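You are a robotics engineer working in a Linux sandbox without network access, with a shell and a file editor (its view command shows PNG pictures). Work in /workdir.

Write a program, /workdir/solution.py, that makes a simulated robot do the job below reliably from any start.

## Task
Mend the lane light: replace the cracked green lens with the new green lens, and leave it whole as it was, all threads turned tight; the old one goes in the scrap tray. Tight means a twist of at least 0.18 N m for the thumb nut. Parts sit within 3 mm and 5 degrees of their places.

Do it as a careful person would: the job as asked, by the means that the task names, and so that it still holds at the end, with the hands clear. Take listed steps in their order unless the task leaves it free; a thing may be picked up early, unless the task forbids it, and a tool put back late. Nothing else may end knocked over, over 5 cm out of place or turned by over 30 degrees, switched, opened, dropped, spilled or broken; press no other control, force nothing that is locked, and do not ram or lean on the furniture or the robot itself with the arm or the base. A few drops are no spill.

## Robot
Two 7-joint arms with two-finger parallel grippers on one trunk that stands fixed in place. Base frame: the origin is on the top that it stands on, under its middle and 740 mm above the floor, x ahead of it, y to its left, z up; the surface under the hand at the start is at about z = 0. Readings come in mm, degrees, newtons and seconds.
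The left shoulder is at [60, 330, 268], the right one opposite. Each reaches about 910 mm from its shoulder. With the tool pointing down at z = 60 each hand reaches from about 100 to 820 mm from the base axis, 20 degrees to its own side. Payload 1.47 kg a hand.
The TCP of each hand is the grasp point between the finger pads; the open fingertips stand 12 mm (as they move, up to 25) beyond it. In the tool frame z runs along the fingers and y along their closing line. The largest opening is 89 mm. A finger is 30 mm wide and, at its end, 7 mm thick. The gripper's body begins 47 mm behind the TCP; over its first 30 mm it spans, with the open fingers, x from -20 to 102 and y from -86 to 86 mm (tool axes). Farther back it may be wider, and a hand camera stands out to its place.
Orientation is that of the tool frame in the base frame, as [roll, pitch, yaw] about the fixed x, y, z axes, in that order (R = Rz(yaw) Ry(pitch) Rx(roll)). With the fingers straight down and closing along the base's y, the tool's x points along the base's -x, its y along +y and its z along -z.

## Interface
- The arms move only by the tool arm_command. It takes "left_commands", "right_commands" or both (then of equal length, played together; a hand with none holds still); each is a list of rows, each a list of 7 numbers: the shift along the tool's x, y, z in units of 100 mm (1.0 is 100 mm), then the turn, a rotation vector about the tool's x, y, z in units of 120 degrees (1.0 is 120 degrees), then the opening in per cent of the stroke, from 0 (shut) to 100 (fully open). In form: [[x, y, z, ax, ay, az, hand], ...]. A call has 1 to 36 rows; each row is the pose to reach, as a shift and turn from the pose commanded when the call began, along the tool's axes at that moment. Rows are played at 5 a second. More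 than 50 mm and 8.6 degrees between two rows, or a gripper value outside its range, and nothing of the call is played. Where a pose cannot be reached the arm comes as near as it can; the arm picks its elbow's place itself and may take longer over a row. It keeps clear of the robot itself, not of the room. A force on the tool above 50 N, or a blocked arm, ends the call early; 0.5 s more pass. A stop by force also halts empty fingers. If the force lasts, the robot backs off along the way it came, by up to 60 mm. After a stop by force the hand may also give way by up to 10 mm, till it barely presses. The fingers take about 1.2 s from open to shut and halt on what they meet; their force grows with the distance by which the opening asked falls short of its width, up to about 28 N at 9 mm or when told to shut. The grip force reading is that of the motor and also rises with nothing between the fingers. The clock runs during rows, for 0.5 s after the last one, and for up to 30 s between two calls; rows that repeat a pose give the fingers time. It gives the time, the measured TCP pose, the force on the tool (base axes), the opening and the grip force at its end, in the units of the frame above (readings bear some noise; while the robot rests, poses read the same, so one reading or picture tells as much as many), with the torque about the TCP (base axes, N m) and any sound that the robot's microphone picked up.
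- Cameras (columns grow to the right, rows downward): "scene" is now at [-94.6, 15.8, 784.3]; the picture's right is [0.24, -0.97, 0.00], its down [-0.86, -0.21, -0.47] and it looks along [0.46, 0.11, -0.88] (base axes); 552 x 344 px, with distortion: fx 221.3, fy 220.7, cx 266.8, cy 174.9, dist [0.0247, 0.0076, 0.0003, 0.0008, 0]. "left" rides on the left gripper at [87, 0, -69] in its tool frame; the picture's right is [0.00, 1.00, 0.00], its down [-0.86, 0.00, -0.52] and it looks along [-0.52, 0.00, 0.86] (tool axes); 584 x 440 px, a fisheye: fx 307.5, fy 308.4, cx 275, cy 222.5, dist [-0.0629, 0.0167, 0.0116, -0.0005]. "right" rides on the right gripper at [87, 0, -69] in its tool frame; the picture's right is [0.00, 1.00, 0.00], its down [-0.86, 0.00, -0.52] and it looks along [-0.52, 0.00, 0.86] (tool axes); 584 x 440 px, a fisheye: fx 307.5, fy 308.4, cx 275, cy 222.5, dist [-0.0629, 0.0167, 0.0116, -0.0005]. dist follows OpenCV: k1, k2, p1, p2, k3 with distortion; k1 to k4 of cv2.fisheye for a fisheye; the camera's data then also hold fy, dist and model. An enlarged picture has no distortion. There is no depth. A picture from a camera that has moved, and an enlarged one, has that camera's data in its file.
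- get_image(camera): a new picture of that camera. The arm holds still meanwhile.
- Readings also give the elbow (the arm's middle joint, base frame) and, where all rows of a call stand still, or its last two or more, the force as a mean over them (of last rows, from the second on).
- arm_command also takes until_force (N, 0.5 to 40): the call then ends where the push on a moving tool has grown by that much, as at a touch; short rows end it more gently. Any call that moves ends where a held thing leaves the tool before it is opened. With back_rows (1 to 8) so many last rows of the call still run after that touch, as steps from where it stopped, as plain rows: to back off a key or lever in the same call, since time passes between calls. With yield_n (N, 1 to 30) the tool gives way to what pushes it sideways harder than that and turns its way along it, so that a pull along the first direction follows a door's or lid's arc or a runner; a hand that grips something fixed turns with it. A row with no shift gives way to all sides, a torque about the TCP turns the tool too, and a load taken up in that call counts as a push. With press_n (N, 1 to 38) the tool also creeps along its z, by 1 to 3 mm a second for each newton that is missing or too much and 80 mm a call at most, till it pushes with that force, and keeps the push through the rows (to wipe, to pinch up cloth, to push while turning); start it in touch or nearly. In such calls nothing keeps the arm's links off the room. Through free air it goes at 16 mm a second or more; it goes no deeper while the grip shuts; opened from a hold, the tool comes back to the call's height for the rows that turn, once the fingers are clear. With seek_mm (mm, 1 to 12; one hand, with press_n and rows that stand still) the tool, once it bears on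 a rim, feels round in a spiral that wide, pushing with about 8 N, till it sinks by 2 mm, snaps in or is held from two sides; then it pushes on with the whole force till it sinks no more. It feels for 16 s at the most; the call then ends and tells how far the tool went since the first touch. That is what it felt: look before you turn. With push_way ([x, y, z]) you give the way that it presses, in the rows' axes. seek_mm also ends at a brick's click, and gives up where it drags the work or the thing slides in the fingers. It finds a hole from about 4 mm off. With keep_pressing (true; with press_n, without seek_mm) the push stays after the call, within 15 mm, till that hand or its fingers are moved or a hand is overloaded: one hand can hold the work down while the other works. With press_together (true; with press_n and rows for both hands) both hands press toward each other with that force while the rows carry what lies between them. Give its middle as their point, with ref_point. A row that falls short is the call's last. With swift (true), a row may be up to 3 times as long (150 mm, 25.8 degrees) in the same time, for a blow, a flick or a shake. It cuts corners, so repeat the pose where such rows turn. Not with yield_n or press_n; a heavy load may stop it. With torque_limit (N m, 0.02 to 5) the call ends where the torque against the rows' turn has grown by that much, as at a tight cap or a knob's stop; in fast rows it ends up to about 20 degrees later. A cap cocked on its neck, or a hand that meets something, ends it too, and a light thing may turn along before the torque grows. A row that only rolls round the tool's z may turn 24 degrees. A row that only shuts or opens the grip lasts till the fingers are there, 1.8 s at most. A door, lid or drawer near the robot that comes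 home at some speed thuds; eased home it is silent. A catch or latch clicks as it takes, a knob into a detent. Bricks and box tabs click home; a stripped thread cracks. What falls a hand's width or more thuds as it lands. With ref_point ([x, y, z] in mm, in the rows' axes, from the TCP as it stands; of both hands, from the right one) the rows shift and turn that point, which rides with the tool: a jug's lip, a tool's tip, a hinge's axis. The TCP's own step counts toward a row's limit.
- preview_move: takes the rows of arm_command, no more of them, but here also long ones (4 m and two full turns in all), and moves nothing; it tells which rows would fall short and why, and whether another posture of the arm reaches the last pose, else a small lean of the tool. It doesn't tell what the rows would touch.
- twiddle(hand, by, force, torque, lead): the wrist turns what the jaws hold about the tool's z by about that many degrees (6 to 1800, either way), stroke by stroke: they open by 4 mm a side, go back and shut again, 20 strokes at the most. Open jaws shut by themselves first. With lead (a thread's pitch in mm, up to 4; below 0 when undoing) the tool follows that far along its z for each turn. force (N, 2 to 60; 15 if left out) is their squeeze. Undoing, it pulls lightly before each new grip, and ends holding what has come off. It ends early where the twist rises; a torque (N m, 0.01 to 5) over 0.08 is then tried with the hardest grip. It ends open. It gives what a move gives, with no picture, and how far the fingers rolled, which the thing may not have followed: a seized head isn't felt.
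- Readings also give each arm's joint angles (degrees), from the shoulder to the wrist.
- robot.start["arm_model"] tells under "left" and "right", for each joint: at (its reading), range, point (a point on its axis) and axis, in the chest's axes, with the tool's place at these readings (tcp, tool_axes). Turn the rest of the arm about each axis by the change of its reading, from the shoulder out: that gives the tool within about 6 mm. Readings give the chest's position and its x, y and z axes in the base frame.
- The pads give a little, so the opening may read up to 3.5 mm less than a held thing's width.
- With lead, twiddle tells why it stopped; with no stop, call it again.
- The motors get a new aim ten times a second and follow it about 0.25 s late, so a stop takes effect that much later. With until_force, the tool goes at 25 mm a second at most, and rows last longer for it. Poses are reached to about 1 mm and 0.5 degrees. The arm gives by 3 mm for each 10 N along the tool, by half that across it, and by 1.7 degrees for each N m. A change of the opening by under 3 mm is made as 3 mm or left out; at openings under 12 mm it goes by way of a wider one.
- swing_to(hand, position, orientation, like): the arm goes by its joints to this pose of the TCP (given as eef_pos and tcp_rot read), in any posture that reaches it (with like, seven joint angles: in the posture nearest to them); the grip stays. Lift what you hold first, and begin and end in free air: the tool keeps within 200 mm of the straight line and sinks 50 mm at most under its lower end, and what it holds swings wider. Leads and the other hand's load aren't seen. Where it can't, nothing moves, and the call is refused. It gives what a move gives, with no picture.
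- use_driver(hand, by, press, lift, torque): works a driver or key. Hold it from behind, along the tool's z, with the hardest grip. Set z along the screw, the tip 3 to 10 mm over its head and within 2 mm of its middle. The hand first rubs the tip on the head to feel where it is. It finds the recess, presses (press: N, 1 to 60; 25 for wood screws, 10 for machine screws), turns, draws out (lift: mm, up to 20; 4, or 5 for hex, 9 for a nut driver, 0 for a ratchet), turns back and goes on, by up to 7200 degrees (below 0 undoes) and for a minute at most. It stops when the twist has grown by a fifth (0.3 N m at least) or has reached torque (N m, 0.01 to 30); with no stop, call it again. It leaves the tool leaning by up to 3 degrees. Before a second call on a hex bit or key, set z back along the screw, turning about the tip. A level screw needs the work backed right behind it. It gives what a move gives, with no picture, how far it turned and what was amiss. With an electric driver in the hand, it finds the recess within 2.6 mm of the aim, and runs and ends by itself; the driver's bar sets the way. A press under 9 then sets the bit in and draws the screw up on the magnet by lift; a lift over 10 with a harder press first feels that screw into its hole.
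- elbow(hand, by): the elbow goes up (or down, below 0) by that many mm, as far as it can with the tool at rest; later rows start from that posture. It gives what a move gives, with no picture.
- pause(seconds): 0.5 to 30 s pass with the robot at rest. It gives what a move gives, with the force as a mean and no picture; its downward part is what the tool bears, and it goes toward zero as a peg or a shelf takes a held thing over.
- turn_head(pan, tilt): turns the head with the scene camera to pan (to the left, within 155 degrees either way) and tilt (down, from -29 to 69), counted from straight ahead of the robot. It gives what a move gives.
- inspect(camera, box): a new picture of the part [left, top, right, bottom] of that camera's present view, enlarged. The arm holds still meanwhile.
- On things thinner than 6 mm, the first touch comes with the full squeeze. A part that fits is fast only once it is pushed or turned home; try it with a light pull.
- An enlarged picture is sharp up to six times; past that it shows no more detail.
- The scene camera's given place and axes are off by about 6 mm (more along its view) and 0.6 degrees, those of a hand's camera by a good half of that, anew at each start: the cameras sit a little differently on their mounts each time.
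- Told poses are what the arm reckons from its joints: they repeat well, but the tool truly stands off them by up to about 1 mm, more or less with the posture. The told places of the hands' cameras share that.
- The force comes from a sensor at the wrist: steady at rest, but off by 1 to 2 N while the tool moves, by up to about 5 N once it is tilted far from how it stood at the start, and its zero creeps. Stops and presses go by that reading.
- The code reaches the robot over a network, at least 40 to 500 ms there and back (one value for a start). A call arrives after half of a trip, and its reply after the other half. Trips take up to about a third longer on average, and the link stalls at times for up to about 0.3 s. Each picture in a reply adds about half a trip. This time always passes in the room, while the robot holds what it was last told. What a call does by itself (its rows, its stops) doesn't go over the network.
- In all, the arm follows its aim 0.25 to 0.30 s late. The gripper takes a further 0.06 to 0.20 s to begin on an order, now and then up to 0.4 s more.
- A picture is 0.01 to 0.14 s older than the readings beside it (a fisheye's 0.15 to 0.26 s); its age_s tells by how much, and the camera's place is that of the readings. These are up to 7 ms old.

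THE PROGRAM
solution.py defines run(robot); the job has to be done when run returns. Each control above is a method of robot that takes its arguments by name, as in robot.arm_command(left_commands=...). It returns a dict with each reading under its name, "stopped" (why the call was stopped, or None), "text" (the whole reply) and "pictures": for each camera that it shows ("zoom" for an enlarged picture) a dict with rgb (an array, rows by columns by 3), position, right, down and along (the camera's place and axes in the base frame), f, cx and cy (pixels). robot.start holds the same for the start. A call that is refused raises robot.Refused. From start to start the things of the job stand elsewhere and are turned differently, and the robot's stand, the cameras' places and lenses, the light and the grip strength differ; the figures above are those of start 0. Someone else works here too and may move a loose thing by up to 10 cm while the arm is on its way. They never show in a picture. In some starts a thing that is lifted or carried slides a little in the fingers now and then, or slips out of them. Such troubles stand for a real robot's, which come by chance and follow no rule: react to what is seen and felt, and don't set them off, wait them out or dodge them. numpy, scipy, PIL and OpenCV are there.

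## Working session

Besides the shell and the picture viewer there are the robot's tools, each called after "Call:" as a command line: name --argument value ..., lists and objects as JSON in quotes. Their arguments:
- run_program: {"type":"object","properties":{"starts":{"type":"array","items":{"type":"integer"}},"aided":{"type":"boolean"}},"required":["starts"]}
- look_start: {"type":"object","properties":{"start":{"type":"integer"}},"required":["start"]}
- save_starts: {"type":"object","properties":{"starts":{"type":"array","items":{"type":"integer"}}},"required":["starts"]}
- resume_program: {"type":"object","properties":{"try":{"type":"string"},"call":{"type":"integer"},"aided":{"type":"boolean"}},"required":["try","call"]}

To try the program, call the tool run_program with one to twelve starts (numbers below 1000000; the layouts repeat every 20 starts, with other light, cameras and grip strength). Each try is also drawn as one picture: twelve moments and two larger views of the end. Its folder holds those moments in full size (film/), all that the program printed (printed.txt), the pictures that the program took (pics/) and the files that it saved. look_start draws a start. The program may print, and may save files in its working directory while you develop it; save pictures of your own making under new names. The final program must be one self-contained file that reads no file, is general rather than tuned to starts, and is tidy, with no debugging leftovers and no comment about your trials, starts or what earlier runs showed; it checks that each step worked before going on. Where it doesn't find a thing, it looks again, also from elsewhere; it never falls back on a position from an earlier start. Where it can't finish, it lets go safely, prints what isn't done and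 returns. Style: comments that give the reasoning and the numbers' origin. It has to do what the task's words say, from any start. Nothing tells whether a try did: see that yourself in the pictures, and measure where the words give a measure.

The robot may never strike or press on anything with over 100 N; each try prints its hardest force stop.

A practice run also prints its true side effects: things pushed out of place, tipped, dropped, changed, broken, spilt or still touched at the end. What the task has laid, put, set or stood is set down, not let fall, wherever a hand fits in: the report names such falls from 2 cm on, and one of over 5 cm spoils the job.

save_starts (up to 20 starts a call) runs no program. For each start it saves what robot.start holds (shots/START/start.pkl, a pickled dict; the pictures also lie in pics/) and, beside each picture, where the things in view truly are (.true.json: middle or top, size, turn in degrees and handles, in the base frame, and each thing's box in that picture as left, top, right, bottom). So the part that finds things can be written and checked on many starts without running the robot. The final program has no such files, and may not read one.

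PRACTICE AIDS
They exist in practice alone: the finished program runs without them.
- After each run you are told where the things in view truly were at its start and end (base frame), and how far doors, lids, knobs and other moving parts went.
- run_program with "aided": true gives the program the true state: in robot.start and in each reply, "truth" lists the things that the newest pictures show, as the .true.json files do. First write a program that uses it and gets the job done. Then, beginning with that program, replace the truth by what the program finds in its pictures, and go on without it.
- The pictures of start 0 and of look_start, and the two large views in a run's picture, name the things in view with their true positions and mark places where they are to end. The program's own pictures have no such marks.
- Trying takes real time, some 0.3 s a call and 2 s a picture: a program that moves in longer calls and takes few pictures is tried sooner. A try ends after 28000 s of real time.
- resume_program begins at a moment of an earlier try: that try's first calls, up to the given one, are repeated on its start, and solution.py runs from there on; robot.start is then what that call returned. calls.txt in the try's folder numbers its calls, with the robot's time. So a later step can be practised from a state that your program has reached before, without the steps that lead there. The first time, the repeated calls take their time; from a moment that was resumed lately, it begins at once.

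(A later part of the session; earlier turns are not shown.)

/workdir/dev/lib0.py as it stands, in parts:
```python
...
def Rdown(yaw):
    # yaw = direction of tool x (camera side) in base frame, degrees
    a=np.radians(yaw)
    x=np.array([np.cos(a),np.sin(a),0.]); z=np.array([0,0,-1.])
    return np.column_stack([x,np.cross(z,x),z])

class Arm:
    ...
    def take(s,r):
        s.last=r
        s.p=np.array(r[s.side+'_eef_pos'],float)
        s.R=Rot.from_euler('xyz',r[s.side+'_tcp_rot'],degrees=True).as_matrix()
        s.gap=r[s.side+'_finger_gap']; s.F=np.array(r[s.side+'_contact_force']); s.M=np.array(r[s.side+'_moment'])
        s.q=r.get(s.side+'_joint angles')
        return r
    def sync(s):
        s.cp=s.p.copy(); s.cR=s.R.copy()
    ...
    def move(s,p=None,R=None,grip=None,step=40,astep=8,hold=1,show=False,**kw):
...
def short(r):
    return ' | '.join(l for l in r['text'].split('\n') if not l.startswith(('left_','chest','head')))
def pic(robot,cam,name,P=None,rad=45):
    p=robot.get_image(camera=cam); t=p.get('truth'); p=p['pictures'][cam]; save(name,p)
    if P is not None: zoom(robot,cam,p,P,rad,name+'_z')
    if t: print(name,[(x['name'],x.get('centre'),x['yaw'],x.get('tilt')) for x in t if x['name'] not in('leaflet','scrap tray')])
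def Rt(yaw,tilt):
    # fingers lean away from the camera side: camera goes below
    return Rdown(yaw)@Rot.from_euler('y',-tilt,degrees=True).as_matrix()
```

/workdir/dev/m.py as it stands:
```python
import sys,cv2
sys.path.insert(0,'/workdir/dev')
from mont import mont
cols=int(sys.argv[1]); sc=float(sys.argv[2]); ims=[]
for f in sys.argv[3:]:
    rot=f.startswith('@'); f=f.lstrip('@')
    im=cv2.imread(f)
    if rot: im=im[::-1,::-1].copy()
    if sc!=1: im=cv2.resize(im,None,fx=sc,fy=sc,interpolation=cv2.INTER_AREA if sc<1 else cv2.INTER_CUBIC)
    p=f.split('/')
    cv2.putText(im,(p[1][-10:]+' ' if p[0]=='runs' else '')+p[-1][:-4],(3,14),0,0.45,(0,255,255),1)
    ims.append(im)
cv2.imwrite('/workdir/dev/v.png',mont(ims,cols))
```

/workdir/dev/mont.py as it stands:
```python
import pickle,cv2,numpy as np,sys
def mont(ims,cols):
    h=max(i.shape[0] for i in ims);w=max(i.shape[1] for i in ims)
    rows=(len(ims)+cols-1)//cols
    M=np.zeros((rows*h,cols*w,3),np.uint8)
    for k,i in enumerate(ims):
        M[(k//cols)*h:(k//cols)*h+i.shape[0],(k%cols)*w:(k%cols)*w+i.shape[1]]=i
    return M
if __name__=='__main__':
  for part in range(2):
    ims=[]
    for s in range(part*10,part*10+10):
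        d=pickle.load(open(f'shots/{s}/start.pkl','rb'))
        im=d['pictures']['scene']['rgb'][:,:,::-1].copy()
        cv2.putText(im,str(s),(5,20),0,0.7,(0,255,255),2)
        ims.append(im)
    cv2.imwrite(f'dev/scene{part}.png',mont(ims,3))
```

View /workdir/dev/v.png

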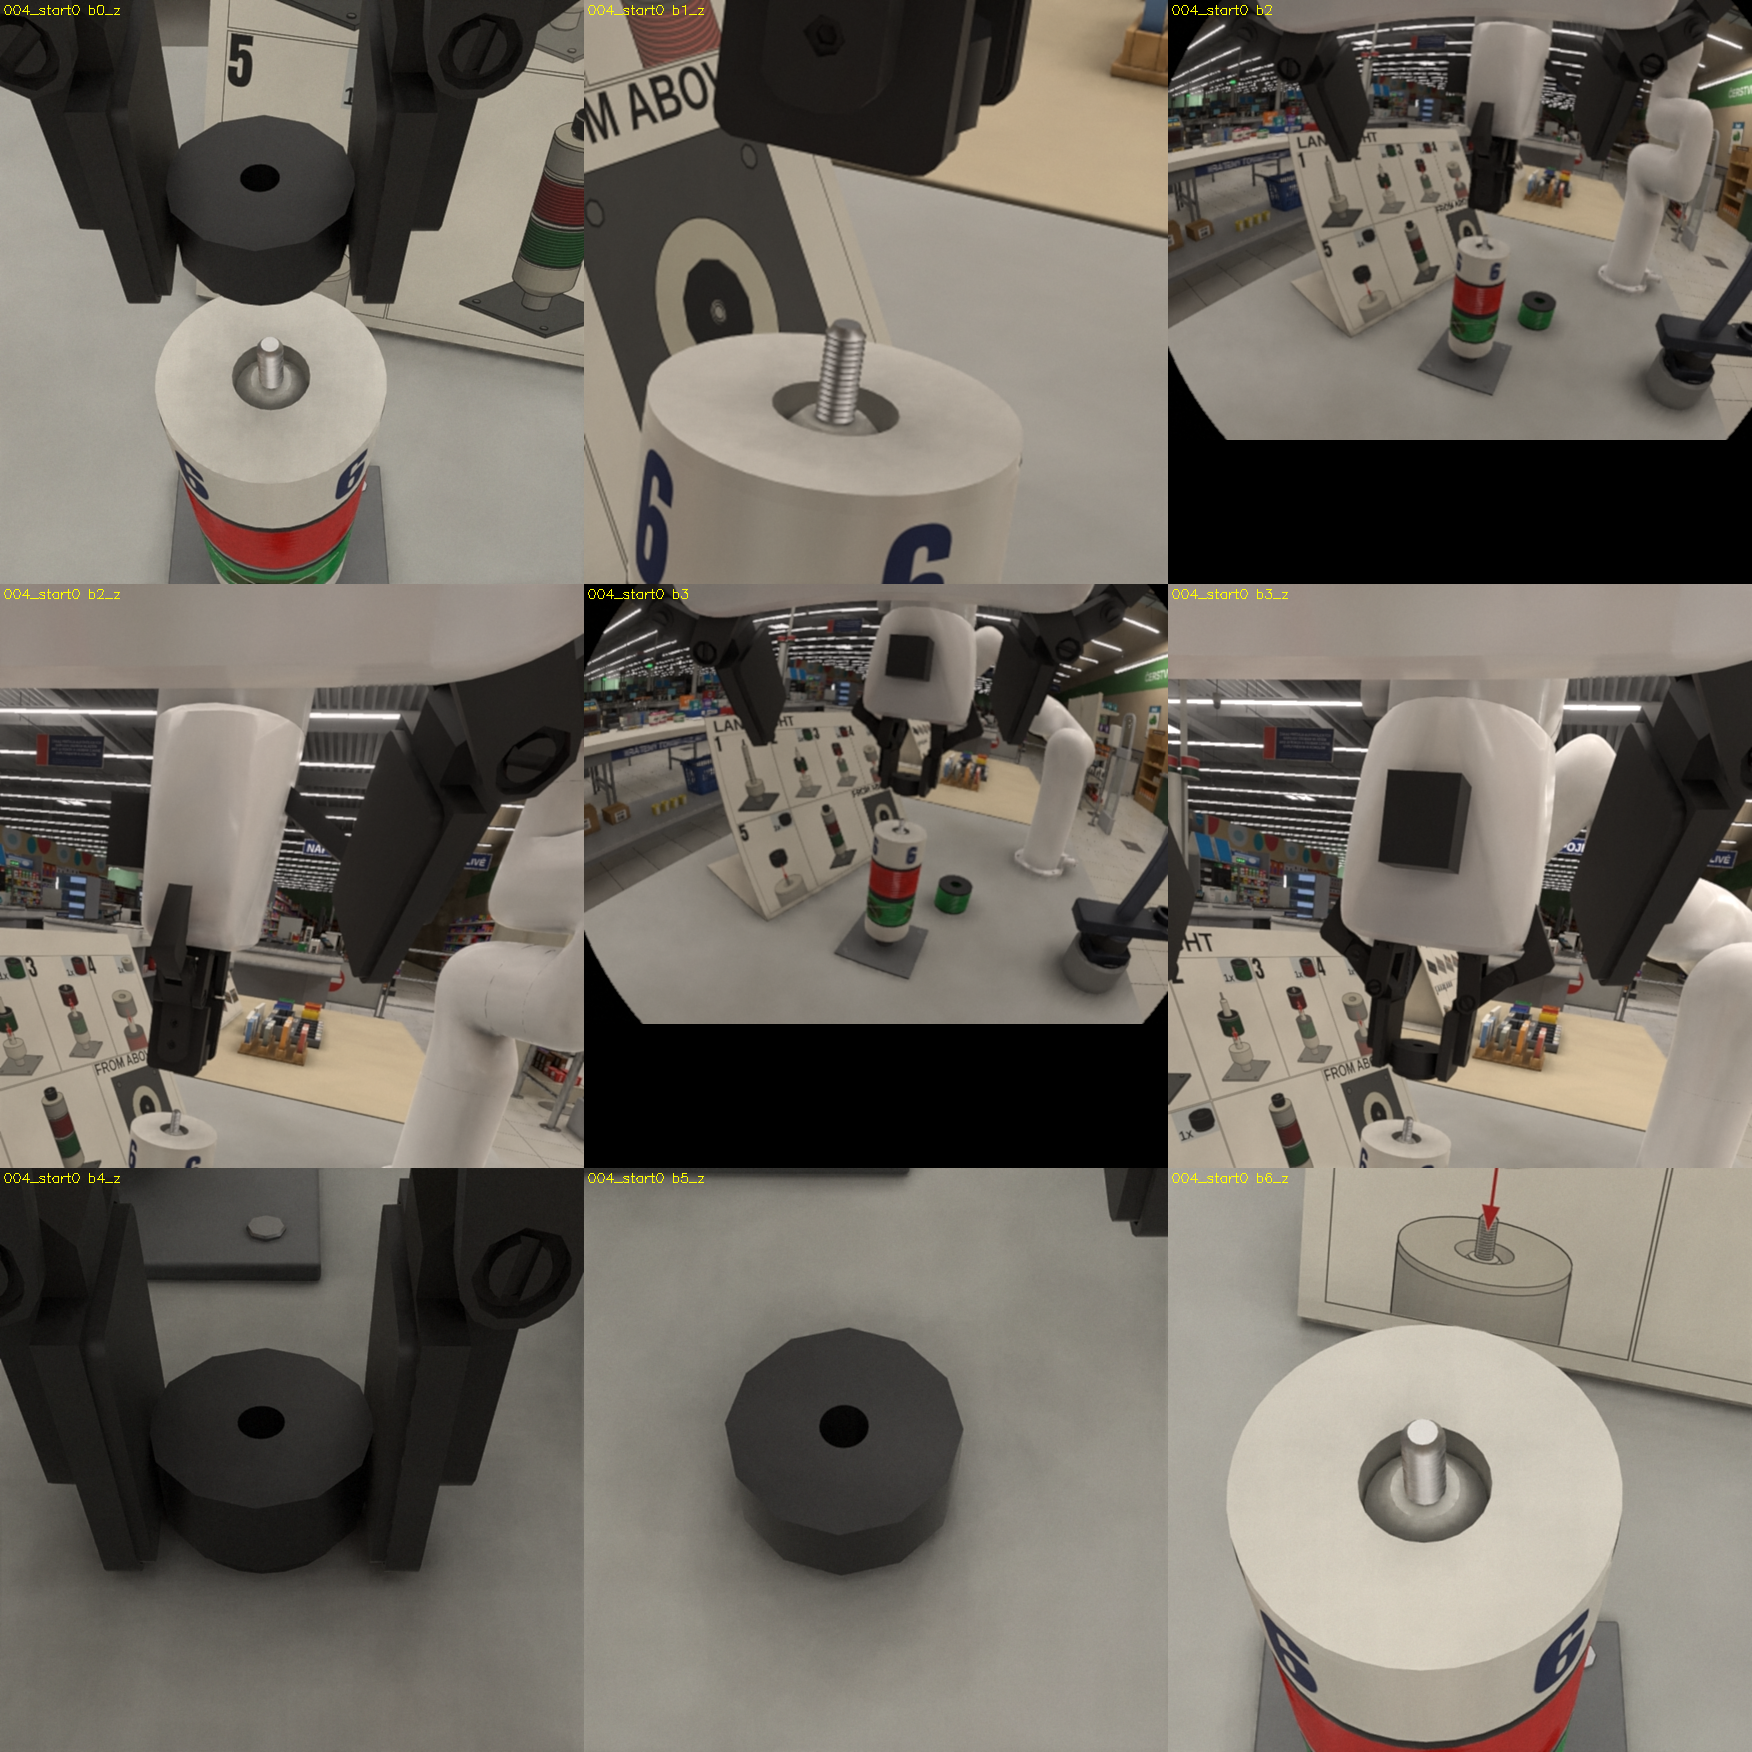

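```bash
cd /workdir; cat > dev/kin0.py <<'E'
import pickle,numpy as np,sys
sys.path.insert(0,'dev')
from lib0 import *
np.set_printoptions(precision=1,suppress=True,linewidth=200)
d=pickle.load(open('shots/0/start.pkl','rb'))
def fk(m,q):
    R=np.eye(3);t=np.array([0,0,268.]);P=[];A=[]
    for j in range(7):
        a=np.array(m['axis'][j]);a/=np.linalg.norm(a);p=np.array(m['point'][j])
        P.append(R@p+t);A.append(R@a)
        Rj=Rot.from_rotvec(a*np.radians(q[j]-m['at'][j])).as_matrix()
        t=t+R@(p-Rj@p);R=R@Rj
    return R@np.array(m['tcp'])+t,R@np.array(m['tool_axes']).T,np.array(P),np.array(A)
for s in ['left','right']:
    m=d['arm_model'][s]
    p,R,P,A=fk(m,np.zeros(7)); print(p,R,P,A,sep='\n')
for k in (4,15):
  m=pickle.load(open(f'shots/{k}/start.pkl','rb'))['arm_model']['right']
  p,R,P,A=fk(m,np.zeros(7)); print(p,P)
m=d['arm_model']['right']
def track(q,p1,R1):
    q=np.array(q,float);p0,R0,_,_=fk(m,q);rv=Rot.from_matrix(R1@R0.T).as_rotvec()
    for u in np.linspace(0,1,40):
        pt=p0+u*(np.array(p1)-p0);Rt_=Rot.from_rotvec(rv*u).as_matrix()@R0
        for i in range(2):
            p,R,P,A=fk(m,q)
            J=np.vstack([np.cross(A,p-P).T/1000,A.T]);e=np.r_[(pt-p)/1000,Rot.from_matrix(Rt_@R.T).as_rotvec()]
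            q+=np.degrees(np.linalg.pinv(J)@e)
    return q
q=m['at']
for p,obs in [([310,30,290],[50.3,-7.9,4.7,115.2,0.6,72.6,-125.3]),([310,30,215],[49.9,-5.1,5.1,124.9,0.5,60.2,-125.2]),([310,30,290],0),([241,-131,290],[48.8,-42.3,-0.7,142.3,-0.5,79.9,-131.6]),([241,-101,140],[50.5,-28.7,1.2,159.2,0.7,49.6,-128.9])]:
    q=track(q,p,Rdown(180));print(q,obs)
q=[142.4,-34.2,-73.5,119.9,-34.3,74.2,-97.8]
for p,obs in [([200,-10,240],[130.9,-43.0,-52.0,136.1,-33.6,76.6,-83.6]),([200,-10,45],[153.4,-25.4,-92.8,150.7,-45.4,37.3,-81.0])]:
    q=track(q,p,Rdown(180));print(q,obs,fk(m,obs)[0])
for k in range(20):
    dd=pickle.load(open(f'shots/{k}/start.pkl','rb')); print(k,dd['left_joint angles'],dd['right_joint angles'],[ (round(p['f']),round(p['cx']),round(p['cy']),p['rgb'].shape[:2]) for p in dd['pictures'].values()])
    for s in ['left','right']:
        R=Rot.from_euler('xyz',dd[s+'_tcp_rot'],degrees=True).as_matrix(); c=dd['pictures'][s]
        print('     ',R.T@(c['position']-dd[s+'_eef_pos']),np.round(R.T@c['along'],3).tolist(),np.round(R.T@c['right'],3).tolist(),end='')
    print(dd['pictures']['scene']['position'])
E
python3 dev/kin0.py
```

```text
[ -40.7  330.  1150.3]
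[[-1.  0.  0.]
 [-0. -1. -0.]
 [ 0. -0.  1.]]
[[  60.   330.   268. ]
 [  60.   330.   268. ]
 [  60.1  330.   561. ]
 [ 112.6  330.   561. ]
 [  35.1  330.   903.5]
 [  35.1  330.   903.5]
 [ -40.8  330.  1000.5]]
[[ 0.  0. -1.]
 [-0.  1.  0.]
 [-0.  0. -1.]
 [-0.  1.  0.]
 [-0.  0. -1.]
 [-0.  1.  0.]
 [-0.  0. -1.]]
[ -41.1 -330.  1150.2]
[[-1. -0. -0.]
 [ 0. -1.  0.]
 [-0.  0.  1.]]
[[  60.  -330.   268. ]
 [  60.  -330.   268. ]
 [  60.  -330.1  561. ]
 [ 112.6 -330.   561. ]
 [  35.  -330.   903.4]
 [  35.  -330.   903.4]
 [ -41.1 -330.  1000.4]]
[[ 0.  0.  1.]
 [ 0.  1.  0.]
 [ 0.  0.  1.]
 [ 0.  1.  0.]
 [-0. -0.  1.]
 [ 0.  1.  0.]
 [-0.  0.  1.]]
[ -40.9 -329.8 1150.4] [[  60.  -330.   268. ]
 [  60.  -330.   268. ]
 [  60.  -330.   561.1]
 [ 112.6 -330.   561.1]
 [  35.1 -329.9  903.6]
 [  35.1 -329.9  903.6]
 [ -40.9 -329.9 1000.6]]
[ -40.8 -329.9 1150.4] [[  60.  -330.   268. ]
 [  60.  -330.   268. ]
 [  60.  -330.   561.1]
 [ 112.5 -330.1  561.1]
 [  35.1 -330.   903.6]
 [  35.1 -330.   903.6]
 [ -40.8 -330.  1000.6]]
[  50.8   -7.8    4.1  115.2    0.6   72.6 -125.3] [50.3, -7.9, 4.7, 115.2, 0.6, 72.6, -125.3]
[  50.8   -5.1    4.3  124.8    0.4   60.2 -125.1] [49.9, -5.1, 5.1, 124.9, 0.5, 60.2, -125.2]
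[  50.8   -7.8    4.1  115.2    0.6   72.6 -125.3] 0
[  48.7  -42.2   -0.7  142.3   -0.5   79.9 -131.7] [48.8, -42.3, -0.7, 142.3, -0.5, 79.9, -131.6]
[  50.1  -28.8    1.6  159.3    1.    49.5 -129.1] [50.5, -28.7, 1.2, 159.2, 0.7, 49.6, -128.9]
[130.5 -42.8 -51.8 136.1 -33.3  76.3 -83.6] [130.9, -43.0, -52.0, 136.1, -33.6, 76.6, -83.6] [200.1 -10.8 239.3]
[153.  -25.  -92.4 150.8 -44.7  36.9 -81.2] [153.4, -25.4, -92.8, 150.7, -45.4, 37.3, -81.0] [200.6 -10.7  44.1]
0 [81.5, -46.1, -28.3, 106.6, -22.0, 114.1, -128.4] [44.2, -13.4, -5.9, 104.8, -1.4, 88.6, -141.6] [(221, 267, 175, (344, 552)), (308, 275, 222, (440, 584)), (308, 275, 222, (440, 584))]
      [ 88.    0.3 -70.2] [-0.516, -0.0, 0.857] [-0.002, 1.0, -0.001]      [ 85.7  -0.3 -68.6] [-0.516, -0.0, 0.857] [-0.002, 1.0, -0.001][-94.6  15.8 784.3]
1 [54.1, -28.5, -17.9, 113.1, -8.5, 94.2, -142.4] [59.6, -19.7, -20.2, 104.3, -6.7, 94.3, -140.0] [(278, 267, 175, (344, 552)), (308, 275, 222, (440, 584)), (308, 275, 222, (440, 584))]
      [ 88.1   0.2 -70.2] [-0.519, 0.0, 0.855] [-0.0, 1.0, -0.0]      [ 85.9  -0.4 -68.4] [-0.518, 0.0, 0.855] [0.0, 1.0, -0.0][-91.8   4.1 785.3]
2 [84.2, -30.2, -44.0, 97.9, -21.1, 103.8, -140.9] [57.4, -18.7, -18.9, 96.6, -6.2, 101.1, -141.8] [(221, 267, 175, (344, 552)), (308, 275, 222, (440, 584)), (308, 275, 222, (440, 584))]
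      [ 88.   -0.2 -70.1] [-0.516, -0.0, 0.856] [-0.001, 1.0, -0.0]      [ 86.1  -0.1 -68.8] [-0.517, -0.0, 0.856] [-0.001, 1.0, -0.0][-97.5  17.5 782.2]
3 [49.5, -13.3, -11.1, 97.4, -2.6, 95.8, -141.5] [69.5, -34.7, -26.0, 103.3, -15.2, 107.7, -137.0] [(289, 267, 175, (344, 552)), (308, 275, 222, (440, 584)), (308, 275, 222, (440, 584))]
      [ 86.7  -0.1 -67.9] [-0.517, 0.001, 0.856] [0.002, 1.0, 0.0]      [ 85.8  -0.2 -68.6] [-0.516, 0.002, 0.857] [0.002, 1.0, -0.001][-90.6   5.2 786.5]
4 [64.3, -40.9, -23.3, 112.7, -15.6, 105.2, -138.0] [43.3, -18.3, 3.5, 111.7, 1.1, 86.6, -133.5] [(248, 267, 175, (344, 552)), (308, 275, 222, (440, 584)), (308, 275, 222, (440, 584))]
      [ 87.8   0.  -70.2] [-0.518, 0.002, 0.855] [0.002, 1.0, -0.001]      [ 85.7  -0.6 -68.7] [-0.518, 0.001, 0.855] [0.002, 1.0, -0.0][-97.6  18.4 782.3]
5 [51.0, -15.7, -13.2, 98.1, -3.6, 97.2, -142.1] [69.2, -35.5, -26.0, 106.3, -15.4, 105.9, -136.8] [(228, 267, 175, (344, 552)), (308, 275, 222, (440, 584)), (308, 275, 222, (440, 584))]
      [ 88.2   0.  -70.1] [-0.518, 0.001, 0.856] [0.0, 1.0, -0.001]      [ 85.7  -0.1 -68.9] [-0.516, 0.0, 0.856] [-0.0, 1.0, -0.0][-99.8  20.4 781. ]
6 [67.7, -23.0, -26.1, 102.6, -10.0, 98.2, -138.0] [61.5, -17.0, -21.6, 95.6, -6.3, 100.2, -140.3] [(204, 267, 175, (344, 552)), (308, 275, 222, (440, 584)), (308, 275, 222, (440, 584))]
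      [ 87.8  -0.3 -70.4] [-0.517, -0.001, 0.856] [-0.002, 1.0, -0.0]      [ 85.7  -0.3 -68.7] [-0.517, -0.001, 0.856] [-0.001, 1.0, -0.0][-94.9   2.2 782.4]
7 [73.6, -52.2, -26.2, 119.3, -21.6, 108.5, -130.4] [35.9, -4.1, 3.9, 83.0, 0.3, 101.1, -140.1] [(216, 267, 175, (344, 552)), (308, 275, 222, (440, 584)), (308, 275, 222, (440, 584))]
      [ 88.2   0.2 -70.4] [-0.518, 0.001, 0.855] [0.0, 1.0, -0.001]      [ 85.7   0.1 -68.8] [-0.518, 0.001, 0.855] [0.001, 1.0, -0.001][-95.6  13.6 782.9]
8 [65.1, -19.5, -24.4, 95.9, -8.1, 101.8, -139.6] [63.5, -39.1, -24.6, 120.6, -15.3, 95.7, -137.6] [(270, 267, 175, (344, 552)), (308, 275, 222, (440, 584)), (308, 275, 222, (440, 584))]
      [ 88.2  -0.1 -70.3] [-0.517, 0.001, 0.856] [0.001, 1.0, -0.001]      [ 85.8  -0.3 -68.5] [-0.516, 0.001, 0.856] [0.0, 1.0, -0.001][-91.2  -2.6 785.7]
9 [43.7, -14.3, -8.2, 91.1, -1.9, 103.0, -144.5] [69.8, -26.1, -27.6, 105.9, -11.7, 97.4, -136.8] [(287, 267, 175, (344, 552)), (308, 275, 222, (440, 584)), (308, 275, 222, (440, 584))]
      [ 88.2   0.  -70.2] [-0.516, 0.0, 0.857] [-0.0, 1.0, -0.001]      [ 85.9  -0.  -68.6] [-0.515, 0.001, 0.857] [0.001, 1.0, -0.001][-92.9  14.5 785.5]
10 [40.1, -14.8, 7.3, 103.6, 1.8, 91.1, -132.8] [59.9, -50.3, -20.8, 120.1, -16.6, 107.7, -138.9] [(246, 267, 175, (344, 552)), (308, 275, 222, (440, 584)), (308, 275, 222, (440, 584))]
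      [ 88.   -0.1 -70.3] [-0.516, -0.0, 0.856] [-0.001, 1.0, -0.0]      [ 85.4   0.1 -68.7] [-0.517, -0.0, 0.856] [-0.001, 1.0, -0.0][-93.3   3.6 783.8]
11 [41.6, -18.4, 4.8, 111.0, 1.5, 87.3, -134.0] [73.3, -55.3, -34.3, 118.9, -29.3, 108.5, -138.1] [(237, 267, 175, (344, 552)), (308, 275, 222, (440, 584)), (308, 275, 222, (440, 584))]
      [ 88.    0.2 -70.7] [-0.516, -0.001, 0.857] [-0.002, 1.0, 0.0]      [ 85.8  -0.5 -68.4] [-0.517, -0.0, 0.856] [-0.001, 1.0, -0.0][-93.6 -12.9 784.7]
12 [74.9, -27.4, -29.9, 97.3, -13.8, 106.2, -136.1] [70.7, -23.9, -27.9, 97.4, -11.2, 103.7, -137.8] [(207, 267, 175, (344, 552)), (308, 275, 222, (440, 584)), (308, 275, 222, (440, 584))]
      [ 88.1  -0.2 -70.6] [-0.518, 0.0, 0.856] [0.0, 1.0, 0.0]      [ 85.7  -0.1 -68.5] [-0.518, -0.0, 0.856] [0.0, 1.0, 0.0][-92.8  14.7 785.7]
13 [29.1, 9.2, 11.1, 81.6, -1.8, 89.5, -139.9] [70.2, -36.9, -25.9, 104.5, -16.1, 108.8, -136.3] [(219, 267, 175, (344, 552)), (308, 275, 222, (440, 584)), (308, 275, 222, (440, 584))]
      [ 88.    0.2 -70.3] [-0.519, -0.001, 0.855] [0.0, 1.0, 0.001]      [ 85.7   0.2 -68.5] [-0.519, -0.002, 0.855] [0.0, 1.0, 0.002][-92.6 -11.9 785.4]
14 [36.2, -1.6, 6.5, 84.5, 0.1, 97.1, -137.3] [-57.9, -33.5, 29.6, 116.8, 15.7, 93.1, 148.4] [(212, 267, 175, (344, 552)), (308, 275, 222, (440, 584)), (308, 275, 222, (440, 584))]
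      [ 87.9  -0.2 -70.2] [-0.518, -0.001, 0.855] [-0.001, 1.0, 0.001]      [ 85.7  -0.4 -68.6] [-0.518, -0.001, 0.855] [0.0, 1.0, 0.001][-93.5 -12.7 784.7]
15 [46.7, -7.9, 3.4, 87.0, 0.5, 100.9, -129.9] [-96.8, -17.8, 30.9, 111.1, 9.1, 84.4, 112.0] [(273, 267, 175, (344, 552)), (308, 275, 222, (440, 584)), (308, 275, 222, (440, 584))]
      [ 88.1   0.1 -70.3] [-0.517, 0.0, 0.856] [-0.001, 1.0, -0.001]      [ 85.8  -0.2 -68.5] [-0.517, 0.001, 0.856] [-0.001, 1.0, -0.001][-98.   -0.1 779.7]
16 [36.3, -2.4, 6.8, 90.0, 0.3, 92.5, -136.9] [66.5, -42.2, -22.9, 106.2, -16.4, 112.8, -137.4] [(207, 267, 175, (344, 552)), (308, 275, 222, (440, 584)), (308, 275, 222, (440, 584))]
      [ 88.2   0.3 -70.2] [-0.516, -0.001, 0.856] [-0.0, 1.0, 0.002]      [ 85.6  -0.3 -68.6] [-0.517, -0.001, 0.856] [-0.001, 1.0, 0.0][-94.1 -14.2 784.5]
17 [69.0, -34.1, -26.3, 107.2, -14.8, 103.6, -136.8] [55.9, -16.8, -17.0, 100.9, -4.8, 95.2, -140.8] [(235, 267, 175, (344, 552)), (308, 275, 222, (440, 584)), (308, 275, 222, (440, 584))]
      [ 88.1   0.1 -70.2] [-0.517, -0.001, 0.856] [-0.003, 1.0, -0.001]      [ 85.7  -0.1 -68.4] [-0.517, -0.0, 0.856] [-0.002, 1.0, -0.001][-94.2  21.7 786.2]
18 [67.3, -33.3, -25.9, 111.0, -14.1, 99.3, -137.2] [47.2, -15.1, -8.9, 109.7, -2.4, 85.3, -141.3] [(241, 267, 175, (344, 552)), (308, 275, 222, (440, 584)), (308, 275, 222, (440, 584))]
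      [ 87.9   0.1 -70. ] [-0.518, -0.0, 0.855] [-0.001, 1.0, 0.0]      [ 85.9  -0.6 -68.6] [-0.519, -0.001, 0.855] [0.0, 1.0, 0.001][-92.3  14.6 786.2]
19 [35.3, -2.3, 6.3, 83.2, 0.2, 99.0, -138.4] [66.7, -57.0, -33.3, 124.9, -28.5, 105.2, -141.1] [(213, 267, 175, (344, 552)), (308, 275, 222, (440, 584)), (308, 275, 222, (440, 584))]
      [ 88.2  -0.1 -70.1] [-0.518, -0.001, 0.856] [-0.002, 1.0, 0.0]      [ 85.9  -0.4 -68.5] [-0.518, -0.0, 0.856] [-0.002, 1.0, -0.001][-90.9  -5.3 786.2]
```

```bash
cd /workdir; cat runs/004_start0/calls.txt | tail -3; cat > dev/e4.py <<'E'
def run(robot):
    r=robot.pause(seconds=0.5); robot.start.update(r)
    a=Arm(robot,'right'); l=Arm(robot,'left')
    x,y=310,30
    r=l.take(robot.swing_to(hand='left',position=[330,480,450],orientation=[180,0,-90],like=[-30,-30,0,105,0,100,-120])); print(r['text'])
    r=a.take(robot.swing_to(hand='right',position=[x,y,250],orientation=[180,0,180],like=[55,-7,0,120,0,67,-125])); print(short(r)); a.sync()
    a.move([x,y,250],Rdown(180),grip=90)
    a.move([x,y,168],step=20)
    a.move(grip=0,hold=3)
    pic(robot,'right','c0',[x,y,165],50)
    a.move([x,y,240],step=10,until_force=15)
    pic(robot,'right','c1',[x,y,215],65)
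    a.move([310,170,240])
    a.move([310,170,45])
    a.move([310,170,20],step=4,until_force=4)
    a.move(grip=90,hold=3)
    a.move([310,170,110])
    pic(robot,'right','c2',[310,170,20],50)
    a.move([310,170,240])
    a.move([x,y,240])
    pic(robot,'right','c3',[x,y,150],55)
    a.move([x,y,160],step=20)
    a.move([x,y,128],step=3,until_force=5)
    a.move([x,y,a.p[2]+3])
    a.move(grip=0,hold=3)
    a.move([x,y,255],step=10,until_force=15)
    pic(robot,'right','c4',[x,y,230],65)
    a.move([430,150,255])
    a.move([430,150,55])
    a.move([430,150,20],step=4,until_force=4)
    a.move(grip=90,hold=3)
    a.move([430,150,250])
    R=Rt(180,38); off=-8*R[:,2]
    a.move(np.array([x,y,240])+off,R)
    pic(robot,'right','c5',[x,y,180],55)
    a.move(np.array([x,y,150])+off,step=20)
    a.move(np.array([x,y,80])+off,step=5,until_force=5)
    pic(robot,'right','c6',[x,y,80],55)
    pic(robot,'scene','c6s',[x,y,120],140)
    a.move(grip=0,hold=3)
    pic(robot,'right','c7',[x,y,80],55)
    a.move(np.array([x,y,225])+off,step=10,until_force=15)
    pic(robot,'right','c8',[x,y,210],65)
    a.move(np.array([310,340,225])+off)
    a.move(np.array([310,340,70])+off)
    a.move(np.array([310,340,20])+off,step=4,until_force=4)
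    pic(robot,'right','c9')
    pic(robot,'scene','c9s',[310,340,40],140)
    a.move(grip=78,hold=3)
    a.move(np.array([310,340,200])+off)
    pic(robot,'scene','c10s',[310,340,40],140)
E
cat dev/lib0.py dev/e4.py > solution.py; python3 -c "
import sys;sys.path.insert(0,'dev')
from lib0 import *
print(Rt(180,38))"
```

```text
39 220.3 s arm_command
40 220.4 s get_image
41 220.5 s inspect
[[-7.88010754e-01  1.22464680e-16  6.15661475e-01]
 [ 9.65034847e-17  1.00000000e+00 -7.53967855e-17]
 [-6.15661475e-01  0.00000000e+00 -7.88010754e-01]]
```

Call:
resume_program --try "004_start0" --call 39 --aided true

```text
start 0: the program ran to its end; ended at 296 s after 59 calls; force stops 0; side effects: signal cracked was dropped, not set down; picture: runs/005_start0/film.png
truly, at the start (base frame, mm): green lens middle [241.0, -101.0, 21.0], turned -176.0 degrees; red lens middle [310.0, 30.0, 119.0], turned -90.0 degrees; number drum middle [310.0, 30.0, 155.0], turned -90.0 degrees; thumb nut middle [310.0, 30.0, 178.0], turned -90.0 degrees; cracked green lens middle [310.0, 30.0, 77.0], turned -90.0 degrees; scrap tray top [310.0, 340.0, 4.0], turned -90.0 degrees; leaflet middle [513.0, -147.0, 133.0], turned -103.0 degrees
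truly, at the end (base frame, mm): green lens middle [241.0, -101.0, 21.0], turned -176.0 degrees; red lens middle [430.0, 150.0, 21.0], turned -90.0 degrees; number drum middle [309.0, 172.0, 15.0], turned -90.0 degrees; thumb nut middle [201.0, -10.0, 9.0], turned -91.0 degrees; cracked green lens middle [340.0, 333.0, 31.0], turned -176.0 degrees; scrap tray top [310.0, 340.0, 4.0], turned -90.0 degrees; scrap tray middle [310.0, 340.0, 18.0], turned -90.0 degrees
een lens', [241.0, -101.0, 21.0], -176.0, 0), ('red lens', [430.0, 150.0, 21.0], -90.0, 0), ('number drum', [309.0, 172.0, 15.0], -90.0, 0), ('thumb nut', [201.0, -10.0, 9.0], -91.0, 0), ('cracked green lens', [310.0, 30.0, 222.0], -90.0, 0)]
right t 289.8 p [304.4 340.  230.4] err [-0.7  0.  -0.9] rot [179.9, 38.1, -179.9] F [ 0.   0.4 -0.4] M [-0.04 -0.01 -0.03] gap 56.0 27.2 q [71.1, 48.4, 20.1, 55.5, -54.1, 79.4, -84.4]  
right t 291.3 p [304.3 339.5 211.6] err [ -0.8  -0.5 135.3] rot [179.9, 38.1, 180.0] F [ 0.5  0.5 -0.6] M [-0.06  0.03 -0.04] gap 56.0 27.4 q [56.5, 57.7, 54.7, 56.6, -81.5, 90.7, -78.3]  
right t 292.1 p [304.3 339.5 211.6] err [ -0.8  -0.5 185.3] rot [179.9, 38.1, 180.0] F [0.3 0.6 0. ] M [-0.06  0.04 -0.04] gap 56.0 27.2 q [56.5, 57.7, 54.7, 56.6, -81.5, 90.7, -78.3]  
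c9 [('green lens', [241.0, -101.0, 21.0], -176.0, 0), ('red lens', [430.0, 150.0, 21.0], -90.0, 0), ('number drum', [309.0, 172.0, 15.0], -90.0, 0), ('thumb nut', [201.0, -10.0, 9.0], -91.0, 0), ('cracked green lens', [310.0, 340.0, 202.0], -90.0, 0)]
c9s_z [175, 123, 246, 194] {'position': array([-94.6,  15.8, 784.3]), 'right': array([ 0.2352, -0.972 ,  0.    ]), 'down': array([-0.8571, -0.2074, -0.4715]), 'along': array([ 0.4582,  0.1109, -0.8819]), 'f': 1078.7, 'cx': 549.5, 'cy': 253.3, 'age_s': 0.021, 'rgb': (347, 552, 3)}
c9s [('green lens', [241.0, -101.0, 21.0], -176.0, 0), ('red lens', [430.0, 150.0, 21.0], -90.0, 0), ('number drum', [309.0, 172.0, 15.0], -90.0, 0), ('thumb nut', [201.0, -10.0, 9.0], -91.0, 0), ('cracked green lens', [310.0, 340.0, 202.0], -90.0, 0)]
right t 294.4 p [304.3 339.5 211.5] err [ -0.8  -0.5 185.2] rot [179.9, 38.1, 180.0] F [0.2 0.5 0.4] M [-0.04  0.03 -0.03] gap 68.8 0.1 q [56.5, 57.7, 54.7, 56.6, -81.5, 90.7, -78.3]  
right t 295.9 p [303.1 338.8 332.3] err [ -2.   -1.2 126. ] rot [179.9, 38.3, -179.7] F [0.9 0.1 0.2] M [-0.01  0.08  0.02] gap 68.8 0.1 q [76.3, 61.7, 44.9, 18.4, -79.1, 101.0, -99.6]  
c10s_z [175, 123, 246, 194] {'position': array([-94.6,  15.8, 784.3]), 'right': array([ 0.2352, -0.972 ,  0.    ]), 'down': array([-0.8571, -0.2074, -0.4715]), 'along': array([ 0.4583,  0.1109, -0.8819]), 'f': 1078.7, 'cx': 549.5, 'cy': 253.3, 'age_s': 0.042, 'rgb': (347, 552, 3)}
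c10s [('green lens', [241.0, -101.0, 21.0], -176.0, 0), ('red lens', [430.0, 150.0, 21.0], -90.0, 0), ('number drum', [309.0, 172.0, 15.0], -90.0, 0), ('thumb nut', [201.0, -10.0, 9.0], -91.0, 0), ('cracked green lens', [340.0, 333.0, 31.0], -176.0, 90)]
```

```bash
cd /workdir; R=runs/005_start0; cat $R/printed.txt | grep -v "_z \[" | cut -c1-300; python3 dev/m.py 4 0.8 @$R/c0_z.png @$R/c1_z.png @$R/c2_z.png @$R/c3_z.png @$R/c4_z.png @$R/c5_z.png @$R/c6.png $R/c6s_z.png @$R/c7_z.png @$R/c8.png @$R/c8_z.png $R/c10s.png
```

```text
t: 224.2
left_eef_pos: [329.7, 479.8, 449.8]
left_tcp_rot: [179.9, 0.0, -90.1]
left_contact_force: [0.5, 0.3, 0.0]
left_moment: [-0.06, 0.06, -0.01]
left_finger_gap: 88.8
left_grip_force: 0.1
left_joint angles: [-27.1, -27.2, -1.2, 105.7, -0.6, 101.6, -118.4]
left_elbow: [-17.8, 291.0, 552.9]
right_eef_pos: [310.2, 28.7, 249.7]
right_tcp_rot: [-179.8, 0.0, -179.7]
right_contact_force: [0.1, 0.8, 0.3]
right_moment: [-0.11, 0.01, 0.0]
right_finger_gap: 80.0
right_grip_force: 0.1
right_joint angles: [141.1, -33.2, -72.2, 118.8, -32.7, 75.3, -98.8]
right_elbow: [206.0, -383.0, 522.0]
chest position: [0.0, 0.0, 268.0]
chest axes: [[1.0, 0.0, 0.0], [0.0, 1.0, 0.0], [0.0, 0.0, 1.0]]
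head pan, tilt: [13.6, 61.9]
t: 226.7 | right_eef_pos: [310.0, 29.8, 250.1] | right_tcp_rot: [-179.8, 0.2, -180.0] | right_contact_force: [-0.2, 0.2, 0.2] | right_moment: [-0.04, -0.03, 0.0] | right_finger_gap: 80.0 | right_grip_force: 0.0 | right_joint angles: [54.5, -6.7, 0.8, 120.7, -0.2, 66.1, -124.7] | right_elbow: [69.9, 
right t 227.7 p [310.2  29.8 250.1] err [ 0.2 -0.2  0.1] rot [179.8, -0.4, -180.0] F [0.  0.8 0.3] M [-0.12  0.    0.  ] gap 80.0 0.0 q [54.5, -6.7, 0.5, 120.7, 0.5, 66.1, -125.3]  
right t 229.6 p [309.5  30.4 167.7] err [-0.5  0.4 -0.3] rot [179.8, -0.4, -180.0] F [0.4 0.4 0.6] M [-0.06  0.04  0.  ] gap 80.0 0.2 q [54.0, -1.7, 1.1, 129.3, 0.6, 52.4, -125.2]  
right t 231.6 p [309.3  30.3 167.6] err [-0.7  0.3 -0.4] rot [179.8, -0.4, -180.0] F [0.2 0.1 0.5] M [-0.03  0.02  0.  ] gap 56.0 27.2 q [54.0, -1.7, 1.1, 129.3, 0.6, 52.4, -125.3]  
c0 [('green lens', [241.0, -101.0, 21.0], -176.0, 0), ('red lens', [310.0, 30.0, 119.0], -90.0, 0), ('number drum', [310.0, 31.0, 155.0], -90.0, 0), ('thumb nut', [201.0, -10.0, 9.0], -91.0, 0), ('cracked green lens', [310.0, 30.0, 77.0], -90.0, 0)]
right t 235.5 p [310.   29.9 239.9] err [ 0.  -0.1 -0.1] rot [179.8, -0.4, -180.0] F [ 0.2  0.5 -0.2] M [-0.08  0.03  0.  ] gap 56.0 27.0 q [53.5, -6.3, 1.5, 122.0, 0.7, 64.4, -125.3]  
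c1 [('green lens', [241.0, -101.0, 21.0], -176.0, 0), ('red lens', [310.0, 30.0, 119.0], -90.0, 0), ('number drum', [310.0, 30.0, 227.0], -90.0, 0), ('thumb nut', [201.0, -10.0, 9.0], -91.0, 0), ('cracked green lens', [310.0, 30.0, 77.0], -90.0, 0)]
right t 237.4 p [309.8 170.6 239.6] err [-0.2  0.6 -0.4] rot [179.8, -0.4, -179.9] F [ 0.2  0.4 -0.2] M [-0.06  0.03  0.01] gap 56.0 27.1 q [57.5, 16.9, 6.8, 93.6, -1.6, 69.5, -115.5]  
right t 239.2 p [309.  170.4  44.6] err [-1.   0.4 -0.4] rot [179.8, -0.4, -180.0] F [ 0.3  0.2 -0.1] M [-0.04  0.04  0.  ] gap 56.0 26.9 q [58.7, 30.9, 5.2, 106.9, -3.3, 42.3, -114.5]  
right t 241.2 p [308.9 171.4  27.9] err [-1.1  1.4  7.9] rot [179.8, -0.4, -180.0] F [0.  0.3 0.7] M [-0.1   0.    0.01] gap 56.0 27.7 q [58.6, 33.0, 5.3, 106.8, -3.8, 40.4, -114.1] STOP stopped in row 7 (right hand): the force on the tool changed by as much as was asked; the commanded pose now lies
right t 243.0 p [309.  170.8  27.9] err [ 0.1 -0.6  0. ] rot [179.8, -0.4, -180.0] F [-0.2  0.6  0.3] M [-0.09 -0.03  0.01] gap 80.0 0.1 q [58.5, 32.9, 5.3, 107.0, -3.8, 40.3, -114.1]  
right t 244.4 p [310.1 169.5 109.8] err [ 0.1 -0.5 -0.2] rot [179.8, -0.4, -180.0] F [-0.2  0.8  0.4] M [-0.11 -0.03  0.  ] gap 80.0 0.1 q [57.0, 24.4, 7.1, 105.0, -3.2, 50.7, -114.6]  
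c2 [('green lens', [241.0, -101.0, 21.0], -176.0, 0), ('red lens', [310.0, 30.0, 119.0], -90.0, 0), ('number drum', [309.0, 172.0, 15.0], -90.0, 0), ('thumb nut', [201.0, -10.0, 9.0], -91.0, 0), ('cracked green lens', [310.0, 30.0, 77.0], -90.0, 0)]
right t 246.2 p [309.8 169.6 240.6] err [-0.2 -0.4  0.6] rot [179.8, -0.4, -180.0] F [0.1 0.7 0.4] M [-0.1   0.01  0.  ] gap 80.0 0.1 q [55.5, 16.8, 9.1, 93.8, -2.3, 69.6, -115.0]  
right t 247.9 p [309.7  29.7 239.9] err [-0.3 -0.3 -0.1] rot [179.7, -0.4, -180.0] F [-0.2  0.1  0. ] M [-0.01 -0.03  0.  ] gap 80.0 0.1 q [48.5, -6.4, 6.3, 122.0, 1.3, 64.4, -125.8]  
c3 [('green lens', [241.0, -101.0, 21.0], -176.0, 0), ('red lens', [310.0, 30.0, 119.0], -90.0, 0), ('number drum', [309.0, 172.0, 15.0], -90.0, 0), ('thumb nut', [201.0, -10.0, 9.0], -91.0, 0), ('cracked green lens', [310.0, 30.0, 77.0], -90.0, 0)]
right t 249.7 p [309.6  29.  159.6] err [-0.4 -1.  -0.4] rot [179.8, -0.4, -180.0] F [0.5 0.3 0.2] M [-0.03  0.08  0.  ] gap 80.0 0.1 q [48.1, -1.1, 6.9, 130.2, 0.7, 51.0, -125.5]  
right t 252.3 p [310.   29.7 136.9] err [ 0.  -0.3  8.9] rot [179.8, -0.3, -180.0] F [-0.9 -1.1  1.6] M [ 0.01 -0.02 -0.01] gap 80.0 0.1 q [47.9, 1.2, 7.1, 131.7, 0.3, 47.1, -125.2] STOP stopped in row 10 (right hand): the force on the tool changed by as much as was asked; the commanded pose now lie
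right t 253.3 p [310.3  30.1 140. ] err [0.3 0.1 0.1] rot [179.8, -0.4, -180.0] F [0.5 0.6 0.2] M [-0.09  0.08  0.  ] gap 80.0 0.1 q [47.9, 0.9, 7.1, 131.4, 0.4, 47.7, -125.3]  
right t 255.3 p [310.3  30.  140. ] err [0.3 0.  0.1] rot [179.8, -0.4, -180.0] F [0.6 0.7 0.5] M [-0.13  0.1   0.  ] gap 56.0 27.5 q [47.9, 0.9, 7.1, 131.4, 0.4, 47.7, -125.3]  
right t 260.7 p [309.7  29.5 255.1] err [-0.3 -0.5  0.1] rot [179.8, -0.4, -180.0] F [ 0.   0.7 -0.2] M [-0.1   0.   -0.01] gap 56.0 27.4 q [47.2, -7.0, 7.4, 120.1, 1.4, 67.0, -126.0]  
c4 [('green lens', [241.0, -101.0, 21.0], -176.0, 0), ('red lens', [309.0, 30.0, 234.0], -90.0, 0), ('number drum', [309.0, 172.0, 15.0], -90.0, 0), ('thumb nut', [201.0, -10.0, 9.0], -91.0, 0), ('cracked green lens', [310.0, 30.0, 77.0], -90.0, 0)]
right t 262.8 p [429.3 149.6 254.5] err [-0.7 -0.4 -0.5] rot [179.8, -0.4, -180.0] F [ 0.1  0.3 -0.3] M [-0.05  0.    0.  ] gap 56.0 27.3 q [46.8, 26.8, 7.4, 76.8, -3.0, 76.6, -125.9]  
right t 264.6 p [430.2 149.9  54.8] err [ 0.2 -0.1 -0.2] rot [179.8, -0.4, -180.0] F [ 0.1  0.1 -0.4] M [-0.01  0.01  0.  ] gap 56.0 26.9 q [47.3, 37.9, 6.0, 93.1, -4.3, 49.2, -125.2]  
right t 266.4 p [430.5 150.   41.8] err [ 0.5  0.  21.8] rot [179.8, -0.4, -180.0] F [0.  0.3 0.4] M [-0.01 -0.01  0.  ] gap 56.0 27.0 q [47.2, 39.2, 6.1, 93.3, -4.6, 47.8, -125.0] STOP stopped in row 6 (right hand): the force on the tool changed by as much as was asked; the commanded pose now lies 
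right t 268.4 p [430.5 150.   41.8] err [0. 0. 0.] rot [179.8, -0.4, -180.0] F [0.1 0.4 0. ] M [-0.06  0.01  0.  ] gap 80.0 0.1 q [47.2, 39.2, 6.1, 93.3, -4.6, 47.8, -125.0]  
right t 270.4 p [428.4 149.5 250.6] err [-1.6 -0.5  0.6] rot [179.8, -0.4, -179.9] F [0.3 0.7 0.4] M [-0.11  0.05  0.  ] gap 80.0 0.1 q [45.3, 26.8, 9.5, 77.7, -4.0, 75.9, -125.3]  
right t 272.2 p [303.7  29.6 246.1] err [-1.4 -0.4 -0.2] rot [179.7, 38.3, -179.9] F [0.4 0.9 0.2] M [-0.09  0.04 -0.07] gap 80.0 0.0 q [55.8, -16.8, 13.7, 139.0, -42.5, 50.4, -84.9]  
c5 [('green lens', [241.0, -101.0, 21.0], -176.0, 0), ('red lens', [430.0, 150.0, 21.0], -90.0, 0), ('number drum', [309.0, 172.0, 15.0], -90.0, 0), ('thumb nut', [201.0, -10.0, 9.0], -91.0, 0), ('cracked green lens', [310.0, 30.0, 77.0], -90.0, 0)]
right t 274.2 p [304.7  30.  156. ] err [-0.4  0.  -0.3] rot [179.9, 38.1, 180.0] F [-0.1  1.1 -0.1] M [-0.12 -0.04 -0.09] gap 80.0 0.0 q [52.4, -6.6, 15.7, 143.4, -55.5, 41.6, -69.3]  
right t 277.9 p [304.4  29.8  86.1] err [-0.7 -0.2 -0.2] rot [179.9, 38.1, 180.0] F [0.1 0.8 0.1] M [-0.09 -0.01 -0.06] gap 80.0 0.0 q [51.2, 4.7, 15.8, 143.1, -70.4, 38.4, -53.4]  
c6 [('green lens', [241.0, -101.0, 21.0], -176.0, 0), ('red lens', [430.0, 150.0, 21.0], -90.0, 0), ('number drum', [309.0, 172.0, 15.0], -90.0, 0), ('thumb nut', [201.0, -10.0, 9.0], -91.0, 0), ('cracked green lens', [310.0, 30.0, 77.0], -90.0, 0)]
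c6s [('green lens', [241.0, -101.0, 21.0], -176.0, 0), ('red lens', [430.0, 150.0, 21.0], -90.0, 0), ('number drum', [309.0, 172.0, 15.0], -90.0, 0), ('thumb nut', [201.0, -10.0, 9.0], -91.0, 0), ('cracked green lens', [310.0, 30.0, 77.0], -90.0, 0)]
right t 280.3 p [304.3  29.7  86.1] err [-0.8 -0.3 -0.2] rot [179.9, 38.1, 180.0] F [0.3 0.8 0.4] M [-0.07  0.02 -0.06] gap 56.0 27.1 q [51.2, 4.7, 15.8, 143.1, -70.4, 38.4, -53.4]  
c7 [('green lens', [241.0, -101.0, 21.0], -176.0, 0), ('red lens', [430.0, 150.0, 21.0], -90.0, 0), ('number drum', [309.0, 172.0, 15.0], -90.0, 0), ('thumb nut', [201.0, -10.0, 9.0], -91.0, 0), ('cracked green lens', [310.0, 30.0, 77.0], -90.0, 0)]
right t 287.1 p [304.   30.2 231.4] err [-1.1  0.2  0.1] rot [179.9, 38.1, 180.0] F [ 0.3  0.7 -0.2] M [-0.07  0.02 -0.05] gap 56.0 27.9 q [53.6, -15.4, 15.5, 140.0, -43.5, 48.7, -83.2]  
c8 [('green lens', [241.0, -101.0, 21.0], -176.0, 0), ('red lens', [430.0, 150.0, 21.0], -90.0, 0), ('number drum', [309.0, 172.0, 15.0], -90.0, 0), ('thumb nut', [201.0, -10.0, 9.0], -91.0, 0), ('cracked green lens', [310.0, 30.0, 222.0], -90.0, 0)]
right t 289.8 p [304.4 340.  230.4] err [-0.7  0.  -0.9] rot [179.9, 38.1, -179.9] F [ 0.   0.4 -0.4] M [-0.04 -0.01 -0.03] gap 56.0 27.2 q [71.1, 48.4, 20.1, 55.5, -54.1, 79.4, -84.4]  
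right t 291.3 p [304.3 339.5 211.6] err [ -0.8  -0.5 135.3] rot [179.9, 38.1, 180.0] F [ 0.5  0.5 -0.6] M [-0.06  0.03 -0.04] gap 56.0 27.4 q [56.5, 57.7, 54.7, 56.6, -81.5, 90.7, -78.3]  
right t 292.1 p [304.3 339.5 211.6] err [ -0.8  -0.5 185.3] rot [179.9, 38.1, 180.0] F [0.3 0.6 0. ] M [-0.06  0.04 -0.04] gap 56.0 27.2 q [56.5, 57.7, 54.7, 56.6, -81.5, 90.7, -78.3]  
c9 [('green lens', [241.0, -101.0, 21.0], -176.0, 0), ('red lens', [430.0, 150.0, 21.0], -90.0, 0), ('number drum', [309.0, 172.0, 15.0], -90.0, 0), ('thumb nut', [201.0, -10.0, 9.0], -91.0, 0), ('cracked green lens', [310.0, 340.0, 202.0], -90.0, 0)]
c9s [('green lens', [241.0, -101.0, 21.0], -176.0, 0), ('red lens', [430.0, 150.0, 21.0], -90.0, 0), ('number drum', [309.0, 172.0, 15.0], -90.0, 0), ('thumb nut', [201.0, -10.0, 9.0], -91.0, 0), ('cracked green lens', [310.0, 340.0, 202.0], -90.0, 0)]
right t 294.4 p [304.3 339.5 211.5] err [ -0.8  -0.5 185.2] rot [179.9, 38.1, 180.0] F [0.2 0.5 0.4] M [-0.04  0.03 -0.03] gap 68.8 0.1 q [56.5, 57.7, 54.7, 56.6, -81.5, 90.7, -78.3]  
right t 295.9 p [303.1 338.8 332.3] err [ -2.   -1.2 126. ] rot [179.9, 38.3, -179.7] F [0.9 0.1 0.2] M [-0.01  0.08  0.02] gap 68.8 0.1 q [76.3, 61.7, 44.9, 18.4, -79.1, 101.0, -99.6]  
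c10s [('green lens', [241.0, -101.0, 21.0], -176.0, 0), ('red lens', [430.0, 150.0, 21.0], -90.0, 0), ('number drum', [309.0, 172.0, 15.0], -90.0, 0), ('thumb nut', [201.0, -10.0, 9.0], -91.0, 0), ('cracked green lens', [340.0, 333.0, 31.0], -176.0, 90)]
```

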